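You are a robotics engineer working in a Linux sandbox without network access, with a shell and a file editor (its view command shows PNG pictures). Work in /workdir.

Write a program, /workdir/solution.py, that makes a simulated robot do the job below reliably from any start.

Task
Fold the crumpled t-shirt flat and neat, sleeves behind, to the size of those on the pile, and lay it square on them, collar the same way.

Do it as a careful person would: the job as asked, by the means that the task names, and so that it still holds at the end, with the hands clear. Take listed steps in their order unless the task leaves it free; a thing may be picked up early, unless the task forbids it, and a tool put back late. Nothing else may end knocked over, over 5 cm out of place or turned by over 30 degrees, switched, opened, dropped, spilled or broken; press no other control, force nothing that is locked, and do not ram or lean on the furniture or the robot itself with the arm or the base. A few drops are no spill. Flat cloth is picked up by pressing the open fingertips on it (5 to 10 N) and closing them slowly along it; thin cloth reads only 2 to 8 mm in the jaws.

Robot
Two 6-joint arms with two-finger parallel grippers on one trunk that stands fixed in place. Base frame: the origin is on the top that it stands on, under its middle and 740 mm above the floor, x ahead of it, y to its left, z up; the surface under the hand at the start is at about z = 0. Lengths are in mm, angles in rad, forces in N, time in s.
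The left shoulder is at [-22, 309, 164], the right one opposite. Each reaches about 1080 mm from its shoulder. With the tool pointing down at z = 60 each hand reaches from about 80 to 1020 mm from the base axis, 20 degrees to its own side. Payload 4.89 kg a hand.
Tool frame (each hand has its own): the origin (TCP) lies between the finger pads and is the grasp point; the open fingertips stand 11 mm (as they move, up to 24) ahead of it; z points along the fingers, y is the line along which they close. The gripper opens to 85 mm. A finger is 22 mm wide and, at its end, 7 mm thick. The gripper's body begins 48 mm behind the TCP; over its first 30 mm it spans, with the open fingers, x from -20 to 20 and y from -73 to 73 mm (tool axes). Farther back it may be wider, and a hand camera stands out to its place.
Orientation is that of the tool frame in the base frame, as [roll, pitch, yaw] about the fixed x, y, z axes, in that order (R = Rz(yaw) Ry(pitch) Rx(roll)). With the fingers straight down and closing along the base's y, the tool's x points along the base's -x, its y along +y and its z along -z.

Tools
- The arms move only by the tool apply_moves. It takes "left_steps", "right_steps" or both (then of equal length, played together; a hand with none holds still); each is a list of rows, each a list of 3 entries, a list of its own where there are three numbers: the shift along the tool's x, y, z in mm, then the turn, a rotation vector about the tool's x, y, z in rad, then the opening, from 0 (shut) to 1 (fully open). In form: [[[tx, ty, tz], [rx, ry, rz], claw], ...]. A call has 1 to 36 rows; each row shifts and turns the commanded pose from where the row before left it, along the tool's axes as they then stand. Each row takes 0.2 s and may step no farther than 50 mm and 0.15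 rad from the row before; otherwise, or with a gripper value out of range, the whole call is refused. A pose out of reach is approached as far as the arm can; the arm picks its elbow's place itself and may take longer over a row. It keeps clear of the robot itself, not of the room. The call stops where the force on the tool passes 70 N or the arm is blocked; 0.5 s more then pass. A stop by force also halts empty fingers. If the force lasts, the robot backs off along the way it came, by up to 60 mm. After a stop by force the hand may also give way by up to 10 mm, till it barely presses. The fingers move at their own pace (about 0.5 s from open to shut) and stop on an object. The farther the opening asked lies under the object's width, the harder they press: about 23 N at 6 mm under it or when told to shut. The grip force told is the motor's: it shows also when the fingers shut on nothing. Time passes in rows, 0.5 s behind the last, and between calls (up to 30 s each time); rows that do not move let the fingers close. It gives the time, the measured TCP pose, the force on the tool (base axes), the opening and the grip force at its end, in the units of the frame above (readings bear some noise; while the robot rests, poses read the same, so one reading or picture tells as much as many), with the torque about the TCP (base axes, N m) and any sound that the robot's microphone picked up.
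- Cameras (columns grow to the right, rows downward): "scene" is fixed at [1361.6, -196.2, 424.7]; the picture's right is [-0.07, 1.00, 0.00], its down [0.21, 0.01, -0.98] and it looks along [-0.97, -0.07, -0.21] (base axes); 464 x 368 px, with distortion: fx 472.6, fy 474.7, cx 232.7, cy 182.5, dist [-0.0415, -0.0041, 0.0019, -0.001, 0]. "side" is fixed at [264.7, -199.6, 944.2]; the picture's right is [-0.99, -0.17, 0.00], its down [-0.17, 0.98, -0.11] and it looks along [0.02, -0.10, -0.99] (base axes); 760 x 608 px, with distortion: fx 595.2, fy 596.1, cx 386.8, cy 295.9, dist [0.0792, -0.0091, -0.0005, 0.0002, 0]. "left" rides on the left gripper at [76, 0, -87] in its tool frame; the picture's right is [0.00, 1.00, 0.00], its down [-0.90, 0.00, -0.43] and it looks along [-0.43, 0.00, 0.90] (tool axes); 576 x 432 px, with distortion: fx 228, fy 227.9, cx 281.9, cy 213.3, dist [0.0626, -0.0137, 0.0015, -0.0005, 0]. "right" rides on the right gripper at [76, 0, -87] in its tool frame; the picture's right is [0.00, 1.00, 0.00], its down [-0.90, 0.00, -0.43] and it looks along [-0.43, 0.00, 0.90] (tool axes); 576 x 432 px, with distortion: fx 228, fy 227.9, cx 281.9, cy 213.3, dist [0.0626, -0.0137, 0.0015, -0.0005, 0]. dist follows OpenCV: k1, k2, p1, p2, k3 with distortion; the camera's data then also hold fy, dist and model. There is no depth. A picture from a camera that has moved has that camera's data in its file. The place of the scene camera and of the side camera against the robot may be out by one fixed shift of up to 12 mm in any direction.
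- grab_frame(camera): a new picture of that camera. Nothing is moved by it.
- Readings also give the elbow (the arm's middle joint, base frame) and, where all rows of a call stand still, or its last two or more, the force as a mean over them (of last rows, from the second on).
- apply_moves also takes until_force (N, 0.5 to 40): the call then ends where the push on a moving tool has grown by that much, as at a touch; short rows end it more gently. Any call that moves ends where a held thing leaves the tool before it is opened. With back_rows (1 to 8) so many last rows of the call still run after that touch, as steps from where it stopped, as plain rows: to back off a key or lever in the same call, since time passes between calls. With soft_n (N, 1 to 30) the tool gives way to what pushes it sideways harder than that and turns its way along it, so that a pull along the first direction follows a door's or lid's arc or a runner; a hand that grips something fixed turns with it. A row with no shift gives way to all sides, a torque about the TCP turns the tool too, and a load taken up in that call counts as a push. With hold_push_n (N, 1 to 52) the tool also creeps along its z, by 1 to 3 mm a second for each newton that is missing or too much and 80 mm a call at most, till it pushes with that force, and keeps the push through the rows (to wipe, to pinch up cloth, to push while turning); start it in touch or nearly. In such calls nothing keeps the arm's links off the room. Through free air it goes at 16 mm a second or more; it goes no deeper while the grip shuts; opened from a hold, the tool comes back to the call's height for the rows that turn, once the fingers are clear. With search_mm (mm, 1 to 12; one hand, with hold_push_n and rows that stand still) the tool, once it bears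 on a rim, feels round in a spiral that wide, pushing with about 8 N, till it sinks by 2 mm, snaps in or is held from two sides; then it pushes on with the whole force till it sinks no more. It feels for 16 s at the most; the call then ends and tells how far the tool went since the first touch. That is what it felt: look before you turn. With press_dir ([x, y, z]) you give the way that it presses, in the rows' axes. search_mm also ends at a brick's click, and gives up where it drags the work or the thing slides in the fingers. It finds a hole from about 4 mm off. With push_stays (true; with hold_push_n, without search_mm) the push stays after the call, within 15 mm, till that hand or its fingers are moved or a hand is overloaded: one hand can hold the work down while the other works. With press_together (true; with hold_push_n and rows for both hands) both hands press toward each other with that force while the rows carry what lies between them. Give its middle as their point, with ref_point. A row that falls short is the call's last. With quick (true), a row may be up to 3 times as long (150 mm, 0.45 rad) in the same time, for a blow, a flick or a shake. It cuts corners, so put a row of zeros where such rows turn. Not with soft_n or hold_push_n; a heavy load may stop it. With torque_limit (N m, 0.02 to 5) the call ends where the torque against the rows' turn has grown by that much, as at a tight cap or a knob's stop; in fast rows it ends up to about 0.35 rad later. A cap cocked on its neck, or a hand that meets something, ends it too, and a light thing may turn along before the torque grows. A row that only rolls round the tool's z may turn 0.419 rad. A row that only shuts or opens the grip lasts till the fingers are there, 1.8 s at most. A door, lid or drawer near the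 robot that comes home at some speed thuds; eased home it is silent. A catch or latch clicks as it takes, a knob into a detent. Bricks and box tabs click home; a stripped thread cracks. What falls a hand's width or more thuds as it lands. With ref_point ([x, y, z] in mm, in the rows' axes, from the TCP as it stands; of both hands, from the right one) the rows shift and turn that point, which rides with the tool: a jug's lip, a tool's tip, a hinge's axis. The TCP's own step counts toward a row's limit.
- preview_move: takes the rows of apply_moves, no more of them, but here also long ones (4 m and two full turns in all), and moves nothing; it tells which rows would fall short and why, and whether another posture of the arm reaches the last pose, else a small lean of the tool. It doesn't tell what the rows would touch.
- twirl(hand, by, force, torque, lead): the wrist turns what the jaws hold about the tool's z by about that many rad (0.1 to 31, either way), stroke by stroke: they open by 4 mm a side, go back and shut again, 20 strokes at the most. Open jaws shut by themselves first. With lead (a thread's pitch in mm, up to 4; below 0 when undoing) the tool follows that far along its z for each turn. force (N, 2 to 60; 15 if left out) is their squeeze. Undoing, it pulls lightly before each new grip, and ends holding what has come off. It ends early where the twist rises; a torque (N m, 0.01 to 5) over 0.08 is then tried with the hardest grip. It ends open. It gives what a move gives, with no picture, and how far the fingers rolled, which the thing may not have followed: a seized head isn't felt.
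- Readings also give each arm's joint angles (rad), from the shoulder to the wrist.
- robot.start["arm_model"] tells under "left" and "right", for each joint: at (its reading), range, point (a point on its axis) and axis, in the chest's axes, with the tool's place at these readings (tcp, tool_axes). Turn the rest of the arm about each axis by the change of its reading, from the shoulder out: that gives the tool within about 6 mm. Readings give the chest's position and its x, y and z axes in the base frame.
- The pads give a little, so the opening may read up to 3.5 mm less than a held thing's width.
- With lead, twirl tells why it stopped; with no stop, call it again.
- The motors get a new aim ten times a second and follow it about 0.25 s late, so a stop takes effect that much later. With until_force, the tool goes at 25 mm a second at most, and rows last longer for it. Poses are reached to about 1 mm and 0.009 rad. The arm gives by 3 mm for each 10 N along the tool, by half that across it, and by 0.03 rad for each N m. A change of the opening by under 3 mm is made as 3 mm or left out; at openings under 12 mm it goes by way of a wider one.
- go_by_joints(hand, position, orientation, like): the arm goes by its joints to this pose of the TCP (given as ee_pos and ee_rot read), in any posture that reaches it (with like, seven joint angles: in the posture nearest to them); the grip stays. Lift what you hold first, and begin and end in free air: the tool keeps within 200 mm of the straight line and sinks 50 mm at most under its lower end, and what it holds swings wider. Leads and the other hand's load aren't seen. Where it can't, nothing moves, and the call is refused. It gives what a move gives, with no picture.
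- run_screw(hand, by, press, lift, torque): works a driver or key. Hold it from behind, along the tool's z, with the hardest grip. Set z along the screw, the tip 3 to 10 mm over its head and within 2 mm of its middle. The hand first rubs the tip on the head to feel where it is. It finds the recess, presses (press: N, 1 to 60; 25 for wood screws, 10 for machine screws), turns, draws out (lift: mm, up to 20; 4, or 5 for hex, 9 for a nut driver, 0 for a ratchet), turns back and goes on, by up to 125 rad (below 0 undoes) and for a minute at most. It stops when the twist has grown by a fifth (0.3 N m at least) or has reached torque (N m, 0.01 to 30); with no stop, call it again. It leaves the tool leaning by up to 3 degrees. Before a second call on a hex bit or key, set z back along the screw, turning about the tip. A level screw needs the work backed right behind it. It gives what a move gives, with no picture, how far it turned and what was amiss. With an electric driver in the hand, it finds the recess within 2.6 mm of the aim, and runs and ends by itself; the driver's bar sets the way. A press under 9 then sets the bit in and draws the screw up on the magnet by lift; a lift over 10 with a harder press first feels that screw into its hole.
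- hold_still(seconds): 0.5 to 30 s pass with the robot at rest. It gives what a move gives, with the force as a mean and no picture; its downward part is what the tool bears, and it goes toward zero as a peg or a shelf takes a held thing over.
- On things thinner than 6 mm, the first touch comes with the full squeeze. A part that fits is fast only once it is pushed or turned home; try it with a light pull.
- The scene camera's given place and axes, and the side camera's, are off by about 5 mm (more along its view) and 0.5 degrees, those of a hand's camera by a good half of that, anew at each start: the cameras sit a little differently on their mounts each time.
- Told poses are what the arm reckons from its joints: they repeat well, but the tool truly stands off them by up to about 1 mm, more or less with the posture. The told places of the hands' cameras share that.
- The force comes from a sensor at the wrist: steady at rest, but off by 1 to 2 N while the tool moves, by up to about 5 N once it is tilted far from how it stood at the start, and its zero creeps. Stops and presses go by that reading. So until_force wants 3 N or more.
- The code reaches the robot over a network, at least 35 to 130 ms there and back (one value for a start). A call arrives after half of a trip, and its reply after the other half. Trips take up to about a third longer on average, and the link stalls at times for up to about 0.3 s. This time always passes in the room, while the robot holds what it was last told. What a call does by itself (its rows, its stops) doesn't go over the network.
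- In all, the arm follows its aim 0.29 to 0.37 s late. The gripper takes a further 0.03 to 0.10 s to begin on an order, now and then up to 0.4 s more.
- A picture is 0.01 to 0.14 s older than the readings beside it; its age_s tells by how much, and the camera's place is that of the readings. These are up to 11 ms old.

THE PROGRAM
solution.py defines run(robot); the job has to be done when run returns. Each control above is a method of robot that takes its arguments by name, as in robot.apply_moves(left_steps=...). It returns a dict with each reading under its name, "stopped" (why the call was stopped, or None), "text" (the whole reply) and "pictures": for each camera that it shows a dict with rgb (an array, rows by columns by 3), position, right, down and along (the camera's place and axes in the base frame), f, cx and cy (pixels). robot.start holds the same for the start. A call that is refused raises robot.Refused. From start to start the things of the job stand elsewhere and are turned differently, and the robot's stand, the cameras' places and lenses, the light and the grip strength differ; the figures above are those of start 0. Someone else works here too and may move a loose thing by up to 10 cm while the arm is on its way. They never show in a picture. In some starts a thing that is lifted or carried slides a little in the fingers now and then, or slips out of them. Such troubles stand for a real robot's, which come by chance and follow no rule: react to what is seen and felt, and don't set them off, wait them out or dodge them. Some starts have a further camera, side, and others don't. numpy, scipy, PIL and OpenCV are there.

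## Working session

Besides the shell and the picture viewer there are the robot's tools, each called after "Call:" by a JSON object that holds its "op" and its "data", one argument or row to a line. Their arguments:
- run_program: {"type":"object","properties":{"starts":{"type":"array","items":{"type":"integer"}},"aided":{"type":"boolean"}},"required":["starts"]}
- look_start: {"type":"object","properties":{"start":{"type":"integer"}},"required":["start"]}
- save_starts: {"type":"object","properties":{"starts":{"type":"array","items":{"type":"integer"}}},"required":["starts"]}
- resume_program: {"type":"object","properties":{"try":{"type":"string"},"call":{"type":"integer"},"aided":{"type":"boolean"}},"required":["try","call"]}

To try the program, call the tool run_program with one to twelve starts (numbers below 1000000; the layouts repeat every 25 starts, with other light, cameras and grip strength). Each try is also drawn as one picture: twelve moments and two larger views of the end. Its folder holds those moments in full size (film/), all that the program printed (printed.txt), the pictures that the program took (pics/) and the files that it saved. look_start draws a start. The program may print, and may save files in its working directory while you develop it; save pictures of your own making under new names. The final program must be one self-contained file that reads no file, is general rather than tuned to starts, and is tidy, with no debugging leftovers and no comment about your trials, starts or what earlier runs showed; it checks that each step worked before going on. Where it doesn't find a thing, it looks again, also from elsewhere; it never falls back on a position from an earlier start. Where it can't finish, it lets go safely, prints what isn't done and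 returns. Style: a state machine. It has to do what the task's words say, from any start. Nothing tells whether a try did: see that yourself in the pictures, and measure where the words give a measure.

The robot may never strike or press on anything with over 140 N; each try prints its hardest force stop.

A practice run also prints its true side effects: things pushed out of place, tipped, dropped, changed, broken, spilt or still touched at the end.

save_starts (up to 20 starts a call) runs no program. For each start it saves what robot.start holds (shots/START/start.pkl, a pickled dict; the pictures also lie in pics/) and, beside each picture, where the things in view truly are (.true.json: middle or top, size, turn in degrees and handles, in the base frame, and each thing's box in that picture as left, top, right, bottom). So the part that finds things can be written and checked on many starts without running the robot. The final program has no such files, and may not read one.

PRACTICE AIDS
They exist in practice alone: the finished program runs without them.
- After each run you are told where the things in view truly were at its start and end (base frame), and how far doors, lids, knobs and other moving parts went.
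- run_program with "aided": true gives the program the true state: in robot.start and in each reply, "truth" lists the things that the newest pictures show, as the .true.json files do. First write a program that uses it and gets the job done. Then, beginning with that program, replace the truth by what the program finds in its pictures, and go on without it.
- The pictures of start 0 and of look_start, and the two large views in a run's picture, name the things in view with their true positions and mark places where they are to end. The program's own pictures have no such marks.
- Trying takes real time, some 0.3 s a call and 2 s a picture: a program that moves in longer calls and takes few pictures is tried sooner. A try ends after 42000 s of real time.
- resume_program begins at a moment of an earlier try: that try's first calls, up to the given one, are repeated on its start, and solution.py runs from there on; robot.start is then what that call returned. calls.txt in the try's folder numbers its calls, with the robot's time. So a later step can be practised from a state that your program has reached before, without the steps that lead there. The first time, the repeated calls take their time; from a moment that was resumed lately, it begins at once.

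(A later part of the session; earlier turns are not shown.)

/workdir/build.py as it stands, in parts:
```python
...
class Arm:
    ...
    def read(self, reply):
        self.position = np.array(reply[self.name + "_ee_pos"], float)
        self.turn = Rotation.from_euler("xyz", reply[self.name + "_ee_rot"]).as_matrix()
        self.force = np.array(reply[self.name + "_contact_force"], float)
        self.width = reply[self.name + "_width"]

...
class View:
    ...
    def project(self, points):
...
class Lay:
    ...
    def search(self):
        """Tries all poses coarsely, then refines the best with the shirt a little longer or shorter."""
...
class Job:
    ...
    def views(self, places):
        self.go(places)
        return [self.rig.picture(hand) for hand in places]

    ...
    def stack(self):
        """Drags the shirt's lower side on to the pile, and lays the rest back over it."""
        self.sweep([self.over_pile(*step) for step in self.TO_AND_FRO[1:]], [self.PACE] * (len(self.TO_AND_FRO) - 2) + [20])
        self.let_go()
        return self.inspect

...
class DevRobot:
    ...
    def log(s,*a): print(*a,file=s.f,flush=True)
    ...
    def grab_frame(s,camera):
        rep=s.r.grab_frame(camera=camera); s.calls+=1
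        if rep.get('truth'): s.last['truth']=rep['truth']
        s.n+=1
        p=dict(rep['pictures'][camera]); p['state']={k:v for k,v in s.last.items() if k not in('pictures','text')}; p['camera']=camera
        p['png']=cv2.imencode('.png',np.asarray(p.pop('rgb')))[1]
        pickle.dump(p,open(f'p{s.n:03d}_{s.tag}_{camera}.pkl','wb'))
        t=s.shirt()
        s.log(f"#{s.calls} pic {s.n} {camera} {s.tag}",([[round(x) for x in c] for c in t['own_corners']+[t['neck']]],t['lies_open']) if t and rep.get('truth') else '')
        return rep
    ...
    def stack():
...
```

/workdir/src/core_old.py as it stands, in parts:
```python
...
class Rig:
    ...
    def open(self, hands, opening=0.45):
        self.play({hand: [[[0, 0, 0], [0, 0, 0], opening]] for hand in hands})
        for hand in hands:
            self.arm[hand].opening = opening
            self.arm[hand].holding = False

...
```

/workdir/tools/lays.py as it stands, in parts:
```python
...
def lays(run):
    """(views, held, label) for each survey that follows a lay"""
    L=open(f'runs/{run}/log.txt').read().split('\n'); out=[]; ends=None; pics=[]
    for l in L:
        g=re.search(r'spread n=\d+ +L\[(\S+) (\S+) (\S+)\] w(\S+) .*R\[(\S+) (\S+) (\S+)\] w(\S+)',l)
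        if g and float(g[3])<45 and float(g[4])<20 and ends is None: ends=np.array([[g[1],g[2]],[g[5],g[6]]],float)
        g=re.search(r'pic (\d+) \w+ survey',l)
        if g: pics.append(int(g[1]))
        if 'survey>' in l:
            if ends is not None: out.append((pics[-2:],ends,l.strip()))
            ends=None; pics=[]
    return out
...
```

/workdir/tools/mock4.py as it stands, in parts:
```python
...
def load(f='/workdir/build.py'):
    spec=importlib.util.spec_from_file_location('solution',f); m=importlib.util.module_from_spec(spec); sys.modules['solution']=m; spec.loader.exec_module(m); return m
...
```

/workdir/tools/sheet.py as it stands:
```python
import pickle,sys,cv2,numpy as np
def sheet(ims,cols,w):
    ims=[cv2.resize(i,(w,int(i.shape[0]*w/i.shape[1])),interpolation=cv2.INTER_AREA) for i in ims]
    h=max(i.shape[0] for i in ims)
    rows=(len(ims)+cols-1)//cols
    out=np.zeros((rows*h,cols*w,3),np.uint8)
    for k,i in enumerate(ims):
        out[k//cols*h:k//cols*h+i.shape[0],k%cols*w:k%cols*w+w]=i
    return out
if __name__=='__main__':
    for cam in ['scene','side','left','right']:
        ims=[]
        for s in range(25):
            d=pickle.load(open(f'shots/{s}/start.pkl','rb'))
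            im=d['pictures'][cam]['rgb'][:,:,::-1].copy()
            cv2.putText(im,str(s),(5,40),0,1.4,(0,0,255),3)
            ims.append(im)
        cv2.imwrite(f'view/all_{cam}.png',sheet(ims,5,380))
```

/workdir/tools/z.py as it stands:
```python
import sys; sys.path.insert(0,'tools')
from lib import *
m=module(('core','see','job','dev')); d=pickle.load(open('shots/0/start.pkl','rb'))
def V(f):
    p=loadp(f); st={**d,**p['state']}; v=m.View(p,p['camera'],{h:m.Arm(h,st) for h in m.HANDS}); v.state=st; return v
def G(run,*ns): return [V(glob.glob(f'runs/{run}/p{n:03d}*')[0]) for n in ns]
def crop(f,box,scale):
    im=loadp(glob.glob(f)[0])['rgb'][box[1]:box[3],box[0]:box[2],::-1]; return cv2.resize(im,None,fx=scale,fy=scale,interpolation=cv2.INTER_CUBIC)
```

View /workdir/view/a.png

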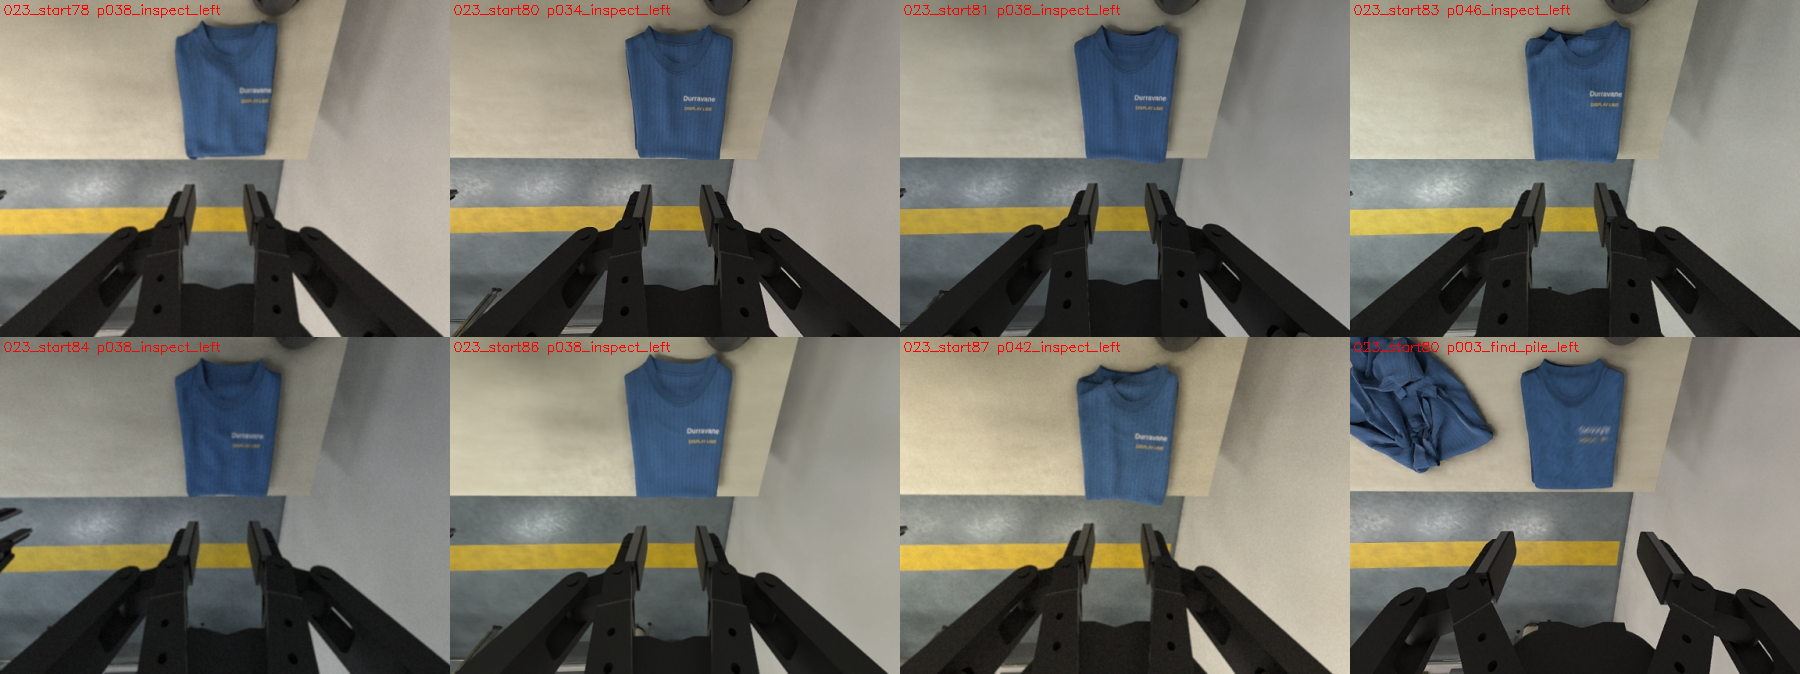

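View /workdir/runs/023_start80/film.png

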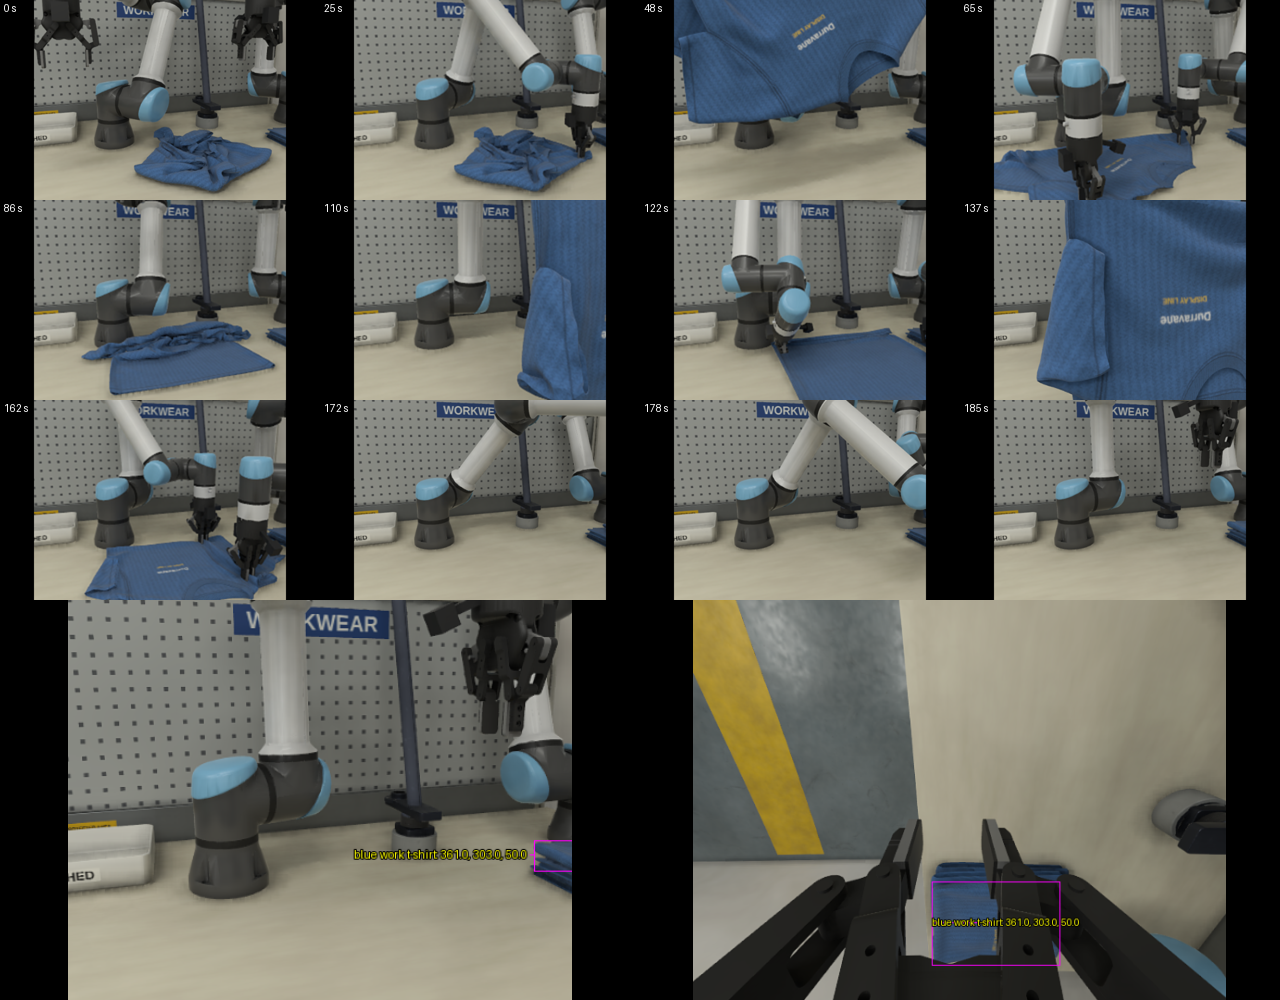

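```bash
cd /workdir && cat > tools/t40.py <<'E'
import sys; sys.path.insert(0,'tools')
from z import *
import re,ast
def top(views,z,box,sc=2):
    xs=np.arange(box[0],box[1],1/sc); ys=np.arange(box[2],box[3],1/sc)
    g=np.stack(np.broadcast_arrays(xs[:,None],ys[None,:],z),-1).astype('f4')
    u,v,ok=views.project(g)
    return cv2.remap(views.rgb,u.astype('f4'),v.astype('f4'),cv2.INTER_CUBIC)[:,:,::-1].copy()
ims=[]
for run in sys.argv[1:]:
    f=sorted(glob.glob(f'runs/{run}/p*_inspect_left.pkl'))
    if not f: continue
    v=V(f[-1]); log=open(f'runs/{run}/log.txt').read()
    t=ast.literal_eval(re.search(r'FINAL (.*)',log).group(1))
    py=244 if int(run.split('start')[1])%25 in(9,20) else 294
    box=(130,590,py-190,py+190); sc=1.25
    im=top(v,55.,box,sc)
    px=lambda p:(int((p[1]-box[2])*sc),int((p[0]-box[0])*sc))
    cv2.rectangle(im,px((347-186,py-143)),px((347+186,py+143)),(0,128,255),1)
    cv2.polylines(im,[np.array([px(c) for c in t['corners']])],True,(0,255,0),1)
    for n,c in zip(['HR','HL','SL','SR','N'],t['own_corners']+[t['neck']]):
        cv2.circle(im,px(c),3,(0,255,255),1); cv2.putText(im,n,px(c),0,0.4,(0,255,255),1)
    cv2.putText(im,run,(4,14),0,0.5,(255,0,255),1)
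    print(run,{k:v for k,v in t.items() if k!='name'})
    print(re.findall(r'pile \[.*',log))
    ims.append(im)
from sheet import sheet
cv2.imwrite('view/a.png',sheet(ims,4,ims[0].shape[1]))
E
python3 tools/t40.py 023_start{78,80,81,83,84,86,87}; python3 - <<'E'
import json,glob
f=glob.glob('/workdir/shots/0/pics/*side*.true.json')[0]
print(json.dumps(json.load(open(f)))[:2500])
E
```

```text
023_start78 {'centre': [349.0, 291.0, 51.0], 'corners': [[518.0, 172.0, 51.0], [498.0, 412.0, 47.0], [161.0, 418.0, 53.0], [189.0, 165.0, 55.0]], 'top_z': 78.0, 'own_corners': [[236.0, 274.0, 42.0], [178.0, 309.0, 42.0], [290.0, 190.0, 40.0], [316.0, 346.0, 48.0]], 'lies_open': 0.26, 'neck': [167.0, 308.0, 41.0]}
['pile [[346. 296.]] 0.5 276 360 top 37.5 edge 548.0', 'pile [[345. 296.]] 0.5 276 360 top 37.5 edge 548.0']
023_start80 {'centre': [361.0, 303.0, 50.0], 'corners': [[516.0, 177.0, 69.0], [520.0, 439.0, 69.0], [192.0, 431.0, 55.0], [200.0, 157.0, 51.0]], 'top_z': 80.0, 'own_corners': [[199.0, 251.0, 41.0], [230.0, 310.0, 43.0], [330.0, 239.0, 40.0], [297.0, 369.0, 49.0]], 'lies_open': 0.28, 'neck': [183.0, 295.0, 41.0]}
['pile [[345. 300.]] 0.4 278 362 top 38.3 edge 546.0', 'pile [[344. 300.]] 0.5 278 362 top 38.3 edge 546.0']
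023_start81 {'centre': [373.0, 294.0, 51.0], 'corners': [[526.0, 168.0, 59.0], [537.0, 424.0, 69.0], [194.0, 424.0, 53.0], [203.0, 158.0, 49.0]], 'top_z': 85.0, 'own_corners': [[219.0, 235.0, 41.0], [267.0, 274.0, 42.0], [330.0, 210.0, 40.0], [310.0, 352.0, 49.0]], 'lies_open': 0.27, 'neck': [186.0, 304.0, 41.0]}
['pile [[349. 292.]] 0.4 277 362 top 38.8 edge 544.0', 'pile [[349. 292.]] 0.3 277 362 top 38.8 edge 544.0']
023_start83 {'centre': [370.0, 292.0, 49.0], 'corners': [[530.0, 165.0, 66.0], [538.0, 421.0, 58.0], [176.0, 425.0, 46.0], [195.0, 167.0, 43.0]], 'top_z': 79.0, 'own_corners': [[250.0, 268.0, 41.0], [257.0, 304.0, 44.0], [322.0, 203.0, 40.0], [309.0, 334.0, 54.0]], 'lies_open': 0.28, 'neck': [178.0, 312.0, 44.0]}
['pile [[345. 292.]] 0.5 280 365 top 38.8 edge 548.0', 'pile [[345. 292.]] 0.5 280 364 top 38.8 edge 548.0']
023_start84 {'centre': [364.0, 246.0, 50.0], 'corners': [[525.0, 120.0, 67.0], [529.0, 371.0, 57.0], [191.0, 375.0, 55.0], [195.0, 109.0, 50.0]], 'top_z': 71.0, 'own_corners': [[229.0, 219.0, 41.0], [222.0, 270.0, 41.0], [337.0, 184.0, 40.0], [301.0, 308.0, 49.0]], 'lies_open': 0.28, 'neck': [172.0, 254.0, 41.0]}
['pile [[342. 246.]] 0.7 279 362 top 38.5 edge 546.0', 'pile [[343. 246.]] 0.9 278 364 top 38.5 edge 546.0']
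023_start86 {'centre': [363.0, 295.0, 50.0], 'corners': [[528.0, 164.0, 63.0], [521.0, 423.0, 62.0], [178.0, 426.0, 41.0], [193.0, 155.0, 43.0]], 'top_z': 86.0, 'own_corners': [[229.0, 261.0, 42.0], [249.0, 309.0, 43.0], [305.0, 215.0, 40.0], [303.0, 352.0, 49.0]], 'lies_open': 0.29, 'neck': [166.0, 302.0, 41.0]}
['pile [[347. 295.]] 0.6 279 364 top 38.9 edge 550.0', 'pile [[346. 295.]] 0.6 279 363 top 38.9 edge 550.0']
023_start87 {'centre': [386.0, 292.0, 49.0], 'corners': [[540.0, 164.0, 66.0], [559.0, 417.0, 49.0], [193.0, 415.0, 58.0], [206.0, 167.0, 50.0]], 'top_z': 75.0, 'own_corners': [[243.0, 247.0, 42.0], [297.0, 293.0, 44.0], [347.0, 210.0, 40.0], [305.0, 351.0, 49.0]], 'lies_open': 0.28, 'neck': [191.0, 305.0, 42.0]}
['pile [[352. 292.]] 0.2 276 360 top 38.2 edge 550.0', 'pile [[352. 291.]] 0.2 276 360 top 38.2 edge 550.0']
{"time_s": 0.0, "things": [{"name": "blue work t-shirt", "centre": [309.0, -197.0, 16.0], "corners": [[504.0, -195.0, 24.0], [330.0, 41.0, 23.0], [157.0, -327.0, 41.0], [392.0, -402.0, 30.0]], "top_z": 62.0, "own_corners": [[358.0, -182.0, 36.0], [266.0, -102.0, 38.0], [250.0, -196.0, 35.0], [386.0, -224.0, 43.0]], "lies_open": 0.3, "neck": [216.0, -293.0, 35.0], "box": [231, 219, 469, 518]}, {"name": "folded blue t-shirt", "centre": [347.0, 294.0, 29.0], "size": [286.0, 372.0, 20.0], "yaw": 91.0, "tilt": 0, "foot_top_z": [20.0, 39.0], "box": [166, 585, 342, 612]}]}
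```

View /workdir/view/a.png

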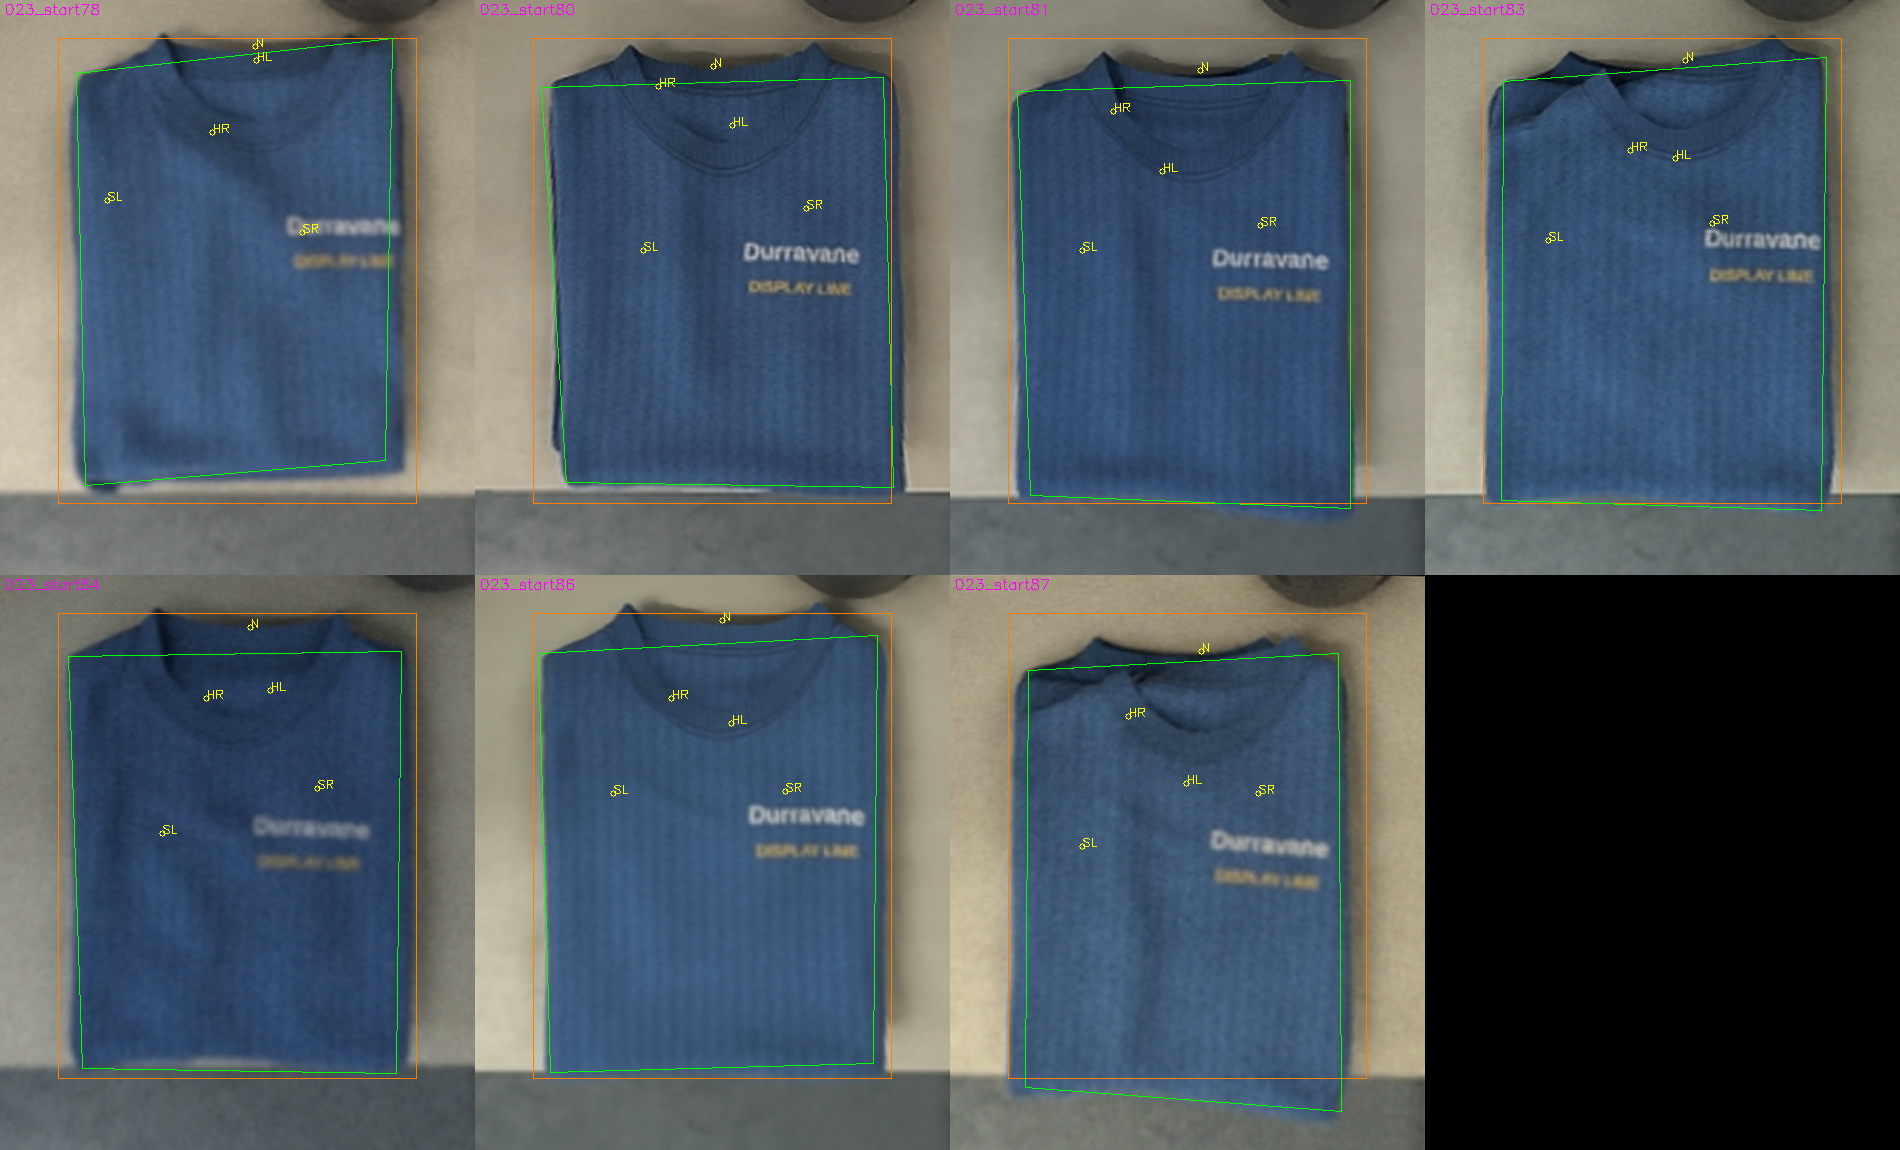

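```bash
cd /workdir && cut -c1-190 runs/023_start83/log.txt | head -120
```

```text
Tue Dec 29 22:52:26 2026
layout 8
-- find_pile at call 0
#1 [    4] t=1.7 find_pile n=4  L[300 -80 559] w85.3 F[0.3 1.0 0.2] R[330 -579 559] w85.3 F[0.0 -0.6 -0.5] 
#2 pic 1 left find_pile ([[332, -136, 36], [232, -66, 38], [226, -161, 35], [365, -174, 43], [204, -262, 35]], 0.3)
#3 pic 2 right find_pile ([[332, -136, 36], [232, -66, 38], [226, -161, 35], [365, -174, 43], [204, -262, 35]], 0.3)
#4 [   15] t=4.0 find_pile n=6  L[396 275 130] w85.3 F[1.1 0.4 0.5] R[330 -579 560] w85.3 F[-0.2 0.0 0.0] 
#5 [   28] t=8.2 find_pile n=9  L[395 274 50] w85.3 F[-0.4 1.4 0.3] R[330 -579 560] w85.3 F[0.1 0.1 0.2] STOP stopped in row 7 (left hand): the force on the tool changed by as much as was as
#6 [   36] t=10.3 find_pile n=7  L[375 285 530] w85.3 F[-0.4 0.4 0.0] R[330 -579 560] w85.3 F[0.0 0.0 -0.1] 
#7 pic 3 left find_pile ([[332, -136, 36], [232, -66, 38], [226, -161, 35], [365, -174, 43], [204, -262, 35]], 0.3)
   pile [[345. 292.]] 0.5 280 365 top 38.8 edge 548.0
-- survey at call 7
#8 [   44] t=12.2 survey n=4  L[300 -80 560] w85.3 F[0.6 -0.1 1.1] R[330 -579 560] w85.3 F[0.0 -0.8 0.5] 
#9 pic 4 left survey ([[332, -136, 36], [232, -66, 38], [226, -161, 35], [365, -174, 43], [204, -262, 35]], 0.3)
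#10 pic 5 right survey ([[332, -136, 36], [232, -66, 38], [226, -161, 35], [365, -174, 43], [204, -262, 35]], 0.3)
   1 t=12.2 survey>draw_out
-- draw_out at call 10
#11 [   55] t=14.9 draw_out n=8  L[420 301 450] w85.3 F[0.4 0.6 0.2] R[292 36 299] w85.3 F[-0.3 -0.5 -0.1] 
#12 [  110] t=17.0 draw_out n=7  L[420 300 450] w85.3 F[0.0 0.3 0.0] R[293 36 30] w35.1 F[-0.4 -1.0 2.4] 
#13 [  284] t=19.7 draw_out n=9 push L[420 300 450] w85.3 F[0.4 0.2 0.0] R[293 37 28] w4.1 F[-1.3 0.2 8.1] 
-- lay_rope at call 13
#14 [  436] t=22.8 lay_rope n=12  L[420 300 450] w85.3 F[-0.2 0.5 -0.1] R[437 -150 858] w3.6 F[1.8 -0.9 -3.9] 
#15 [  569] t=25.9 lay_rope n=11  L[380 -59 500] w85.3 F[0.5 1.0 1.5] R[403 -501 418] w3.6 F[-0.1 -0.3 0.1] 
-- take_tail at call 15
#16 pic 6 left take_tail ([[431, -580, 2], [361, -567, 267], [405, -498, 45], [381, -280, 3], [466, -358, 18]], 0.15)
#17 [  694] t=28.5 take_tail n=9  L[363 -296 30] w35.6 F[-0.5 0.3 1.8] R[403 -500 418] w3.6 F[-0.6 -0.6 -0.5] 
#18 [ 1177] t=36.6 take_tail n=9 push L[364 -296 29] w7.6 F[1.5 1.2 6.9] R[403 -500 418] w3.6 F[-0.7 -0.5 -0.2] 
   2 t=36.6 take_tail>spread
-- spread at call 18
#19 [ 1323] t=39.3 spread n=9  L[434 -34 568] w4.8 F[0.6 0.6 -0.3] R[436 -565 569] w3.6 F[-0.6 0.2 -0.6] 
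#20 [ 1364] t=40.2 spread n=1  L[435 -10 568] w4.8 F[-0.2 0.1 -1.1] R[436 -588 569] w3.6 F[-0.2 0.1 -1.1] 
#21 [ 1403] t=41.1 spread n=1  L[437 14 567] w4.8 F[0.6 -1.7 -1.2] R[436 -613 569] w3.6 F[0.4 1.6 -0.6] 
#22 [ 1441] t=42.0 spread n=1  L[437 32 567] w4.8 F[0.5 -4.1 -0.5] R[436 -631 569] w3.6 F[0.0 4.1 -0.9] 
#23 [ 1534] t=43.6 spread n=4  L[603 32 569] w4.8 F[-0.3 -2.7 0.6] R[609 -630 570] w3.6 F[-0.6 4.3 -1.3] 
#24 [ 1873] t=48.9 spread n=23  L[159 59 34] w4.8 F[0.5 -2.5 2.0] R[170 -601 37] w3.6 F[0.6 3.5 -0.1] 
#25 [ 1953] t=50.2 spread n=1  L[158 61 33] w35.6 F[0.9 0.5 0.4] R[169 -602 38] w35.6 F[-0.5 1.0 0.2] 
-- survey at call 25
#26 [ 2053] t=53.1 survey n=10  L[299 -79 557] w35.6 F[-0.4 0.0 0.2] R[327 -580 558] w35.6 F[-0.8 -0.5 0.0] 
#27 pic 7 left survey ([[509, -339, 9], [297, -642, 2], [496, -467, 8], [159, 28, 18], [364, -135, 2]], 0.53)
#28 pic 8 right survey ([[509, -339, 9], [297, -642, 2], [496, -467, 8], [159, 28, 18], [364, -135, 2]], 0.53)
   halves [[0.93, 77.0, 309.0], [0.84, 40.0, 275.0]] 1.0 span 635.4733151308991
   3 t=53.1 survey>take_shoulders mis 0.33 right 1.0
-- take_shoulders at call 28
#29 [ 2104] t=57.6 take_shoulders n=14  L[189 -5 27] w36.0 F[-0.4 1.6 5.5] R[460 -476 29] w35.6 F[-0.1 -0.3 0.4] 
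#30 [ 2317] t=60.8 take_shoulders n=9 push L[189 -5 28] w3.6 F[-0.4 0.5 6.9] R[460 -476 26] w3.2 F[0.1 -0.7 7.3] 
-- show_hem at call 30
#31 [ 2475] t=63.4 show_hem n=9  L[437 17 510] w3.6 F[-0.2 -7.1 -1.0] R[436 -614 508] w3.2 F[0.2 8.4 -0.9] 
#32 [ 2548] t=64.9 show_hem n=4  L[608 17 512] w3.6 F[-1.2 -7.4 0.6] R[612 -614 510] w3.2 F[-0.7 7.9 -0.9] 
#33 [ 2803] t=68.8 show_hem n=16  L[159 57 239] w3.6 F[3.3 -13.2 -1.0] R[173 -571 238] w3.2 F[7.0 14.0 -2.7] 
     text: the right upper arm leant on something, up to 10 N
#34 pic 9 left show_hem ([[572, -5, 3], [571, -473, -29], [176, -572, 215], [148, 59, 205], [226, -168, 260]], 0.54)
#35 pic 10 right show_hem ([[569, -6, 12], [572, -474, -24], [176, -572, 215], [148, 59, 205], [225, -168, 261]], 0.54)
#36 [ 2942] t=70.2 show_hem n=2  L[158 59 278] w3.6 F[1.8 -9.8 -0.1] R[172 -572 279] w3.2 F[2.4 9.8 -1.3] 
     text: the right upper arm leant on something, up to 10 N
#37 pic 11 left show_hem ([[514, -7, 17], [534, -481, 2], [174, -572, 255], [148, 61, 244], [193, -166, 311]], 0.53)
#38 pic 12 right show_hem ([[514, -7, 17], [534, -481, 2], [174, -572, 255], [147, 61, 244], [194, -166, 311]], 0.53)
#39 [ 3058] t=71.6 show_hem n=2  L[158 59 319] w3.6 F[1.3 -7.8 -0.2] R[171 -572 318] w3.2 F[1.4 8.2 -1.7] 
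#40 pic 13 left show_hem ([[485, -9, 17], [502, -482, 2], [174, -572, 295], [147, 61, 284], [197, -167, 340]], 0.49)
#41 pic 14 right show_hem ([[485, -9, 17], [502, -482, 2], [174, -572, 295], [147, 61, 284], [197, -167, 340]], 0.49)
#42 [ 3223] t=73.6 show_hem n=5  L[159 59 85] w3.6 F[-0.3 -5.5 0.1] R[172 -573 85] w3.2 F[0.2 5.8 -0.8] 
     text: the right upper arm leant on something, up to 48 N
#43 [ 3303] t=75.2 show_hem n=1  L[159 59 86] w35.6 F[-0.1 0.0 1.0] R[172 -572 85] w36.0 F[-0.2 -0.2 -1.0] 
-- take_hem at call 43
#44 [ 3414] t=77.9 take_hem n=10  L[399 -56 469] w35.6 F[0.9 0.4 -0.6] R[398 -456 468] w36.0 F[0.1 -0.2 0.1] 
#45 pic 15 left take_hem ([[462, -5, 17], [483, -488, 2], [175, -590, 1], [137, 28, 12], [175, -260, 7]], 0.55)
#46 pic 16 right take_hem ([[462, -5, 17], [483, -488, 2], [175, -590, 1], [137, 28, 12], [175, -260, 7]], 0.55)
#47 [ 3584] t=81.0 take_hem n=10  L[453 -26 28] w35.6 F[0.4 0.8 0.0] R[456 -464 28] w36.0 F[0.5 -0.2 0.5] 
#48 [ 3859] t=85.0 take_hem n=9 push L[454 -26 27] w2.8 F[-1.2 -0.6 7.4] R[457 -464 26] w3.6 F[-0.3 0.4 7.2] 
   4 t=85.0 take_hem>lay_by_hem w 476 st 436 at [ 476. -246.] 0.5
-- lay_by_hem at call 48
#49 [ 4016] t=88.0 lay_by_hem n=11  L[425 100 706] w2.8 F[-0.6 0.2 0.8] R[431 -344 704] w3.6 F[0.7 0.2 -1.6] 
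#50 [ 4064] t=89.0 lay_by_hem n=1  L[425 108 706] w2.8 F[0.8 -0.8 0.5] R[430 -352 705] w3.6 F[-0.2 1.9 -0.5] 
#51 [ 4120] t=89.8 lay_by_hem n=1  L[425 114 705] w2.8 F[-0.3 -2.6 1.1] R[430 -358 705] w3.6 F[-0.2 3.6 -0.2] 
#52 [ 4209] t=91.5 lay_by_hem n=4  L[595 114 704] w2.8 F[0.1 -1.4 1.6] R[599 -358 706] w3.6 F[-0.4 3.2 -1.4] 
#53 pic 17 scene lay_by_hem ([[603, 128, 696], [628, -376, 683], [720, -374, 164], [719, 91, 149], [685, -132, 53]], 0.16)
#54 [ 4525] t=97.0 lay_by_hem n=24  L[148 113 35] w2.8 F[0.7 -2.7 0.2] R[167 -358 34] w3.2 F[0.7 3.6 -1.6] 
#55 pic 18 scene lay_by_hem ([[148, 127, 23], [155, -375, 2], [553, -437, -102], [576, 98, -120], [556, -152, -218]], 0.62)
#56 pic 19 side lay_by_hem ([[148, 127, 23], [155, -375, 2], [562, -437, -101], [574, 96, -121], [556, -152, -218]], 0.62)
-- take_waist at call 56
#57 [ 4656] t=98.4 take_waist n=1  L[147 113 35] w36.0 F[0.7 -0.1 -0.2] R[167 -358 34] w3.2 F[-0.2 0.8 -1.6] 
#58 [ 4808] t=101.1 take_waist n=10  L[319 -61 517] w36.0 F[-0.4 0.4 -0.2] R[167 -359 34] w3.2 F[0.1 0.7 -1.6] 
#59 pic 20 left take_waist ([[121, 96, 14], [154, -377, 2], [555, -435, -104], [576, 97, -123], [555, -163, -221]], 0.63)
#60 [ 4955] t=104.0 take_waist n=10  L[413 73 28] w36.0 F[0.2 0.2 0.7] R[167 -358 34] w3.2 F[0.3 0.5 -1.4] 
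#61 [ 5193] t=107.6 take_waist n=9 push L[413 73 27] w3.6 F[0.0 -1.5 5.5] R[167 -358 34] w3.2 F[0.1 1.0 -1.4] 
#62 [ 5251] t=108.7 take_waist n=1  L[413 73 27] w3.2 F[0.0 -1.3 5.3] R[167 -358 34] w36.4 F[0.9 2.9 -0.8] 
#63 [ 5350] t=110.6 take_waist n=6  L[414 73 27] w3.2 F[-0.7 0.0 5.6] R[412 -367 158] w36.4 F[-0.5 -0.3 0.3] 
#64 [ 5464] t=112.3 take_waist n=5  L[413 73 27] w3.2 F[1.1 0.1 5.3] R[412 -366 28] w36.4 F[0.2 -0.3 0.4] 
#65 [ 5610] t=115.8 take_waist n=9 push L[413 73 27] w3.2 F[1.2 -0.2 5.1] R[413 -367 26] w2.8 F[1.2 -0.5 5.1] 
   5 t=115.8 take_waist>fold_across w nan st 394 at [ 129. -149.] -175.6 sides [ 264. -214.] depths [21. 21.]
-- fold_across at call 65
#66 [ 5755] t=118.3 fold_across n=8  L[610 -22 455] w3.2 F[-0.6 0.5 0.6] R[611 -473 453] w2.8 F[-0.2 0.0 -0.7] 
#67 pic 21 scene fold_across ([[607, -2, 144], [593, -466, 127], [579, -511, 180], [645, 10, 174], [638, -248, 74]], 0.11)
#68 [ 5939] t=123.1 fold_across n=20  L[176 -23 35] w3.6 F[0.8 -0.3 1.8] R[192 -473 35] w2.8 F[0.6 0.1 -1.0] 
#69 pic 22 right fold_across ([[452, 3, 2], [454, -488, 2], [420, -512, 1], [426, 16, 18], [526, -258, 2]], 0.52)
#70 pic 23 left fold_across ([[452, 3, 2], [454, -488, 2], [420, -512, 1], [426, 16, 18], [526, -258, 2]], 0.52)
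#71 pic 24 scene fold_across ([[452, 3, 2], [454, -488, 2], [420, -512, 1], [426, 16, 18], [526, -258, 2]], 0.52)
#72 [ 5995] t=124.7 fold_across n=1  L[175 -22 35] w35.6 F[-0.1 0.0 0.2] R[192 -472 36] w35.6 F[-0.5 0.1 0.8] 
-- take_side at call 72
#73 [ 6025] t=127.4 take_side n=10  L[419 301 448] w35.6 F[0.4 1.4 0.3] R[398 -467 497] w35.6 F[0.0 -0.6 -0.1] 
#74 [ 6027] t=128.3 take_side n=1  L[374 284 528] w35.6 F[0.5 0.7 -0.7] R[398 -467 497] w35.6 F[-0.2 0.1 0.3] 
#75 pic 25 left take_side ([[452, 3, 2], [454, -488, 2], [420, -512, 1], [426, 16, 18], [526, -258, 2]], 0.53)
#76 [ 6036] t=131.9 take_side n=12  L[314 -168 489] w35.6 F[-0.1 1.2 0.1] R[398 -467 497] w35.6 F[-0.5 -0.1 0.0] 
#77 pic 26 left take_side ([[452, 3, 2], [454, -488, 2], [420, -512, 1], [426, 16, 18], [526, -258, 2]], 0.53)
#78 [ 6059] t=135.6 take_side n=14  L[432 -106 29] w56.4 F[0.7 -0.5 0.2] R[186 -91 26] w56.8 F[0.1 0.1 1.3] 
#79 [ 6412] t=143.7 take_side n=11 push L[432 -107 29] w8.8 F[2.1 -0.2 7.1] R[187 -90 29] w6.9 F[2.1 0.3 7.7] 
   fold [ 165. -245.] -0.7
   6 t=143.7 take_side>turn_about w 486 st 494 l 382 sk -0.050 as 12 mis 2.7
   pile [[345. 292.]] 0.5 280 364 top 38.8 edge 548.0
-- turn_about at call 79
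#80 [ 6676] t=149.7 turn_about n=26  L[264 -27 607] w5.6 F[2.0 0.7 -1.0] R[515 -36 606] w6.0 F[0.5 -1.0 -1.8] 
#81 pic 27 right turn_about ([[252, -38, 485], [258, -56, 208], [327, -23, 94], [310, -57, 414], [187, -57, 447]], 0.07)
#82 pic 28 left turn_about ([[252, -38, 485], [255, -44, 206], [324, -21, 94], [311, -58, 414], [185, -51, 445]], 0.07)
#83 pic 29 scene turn_about ([[251, -37, 484], [254, -31, 206], [324, -9, 94], [311, -61, 415], [187, -43, 443]], 0.07)
-- stack at call 83
#84 [ 6991] t=154.3 stack n=17  L[269 365 318] w5.2 F[3.0 -0.3 0.2] R[512 362 318] w5.6 F[1.9 -1.5 -3.2] 
#85 pic 30 scene stack ([[247, 359, 208], [250, 199, 50], [316, 109, 6], [307, 331, 130], [171, 377, 172]], 0.24)
#86 [ 7095] t=156.2 stack n=4  L[271 476 309] w5.2 F[3.4 0.1 0.1] R[512 470 306] w5.6 F[2.7 -1.8 -4.8] 
#87 pic 31 scene stack ([[245, 474, 208], [251, 313, 49], [316, 210, 44], [304, 444, 126], [173, 496, 172]], 0.24)
#88 [ 7178] t=158.0 stack n=5  L[269 373 255] w5.2 F[2.1 1.0 0.5] R[513 369 254] w5.6 F[2.0 -1.4 -3.7] 
#89 pic 32 scene stack ([[245, 389, 147], [251, 313, 49], [316, 210, 44], [304, 370, 63], [182, 409, 108]], 0.2)
```

```bash
cd /workdir && python3 - <<'E'
import glob,re,cv2,sys
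sys.path.insert(0,'tools')
from sheet import sheet
for key,out in (('take_waist>','a'),('take_side>','b')):
    ims=[]
    for s in (75,76,77,78,79,80,81,83,84,86,87):
        log=open(f'runs/023_start{s}/log.txt').read()
        n=int(re.search(r'\n\s+(\d+) t=[\d.]+ '+key,log).group(1))
        im=cv2.imread(f'runs/023_start{s}/v{n:02d}.jpg')[:,130:600]
        cv2.putText(im,str(s),(5,40),0,0.8,(0,0,255),2); ims.append(im)
    cv2.imwrite(f'view/{out}.png',sheet(ims,4,470))
E
```

```text
(no output)
```

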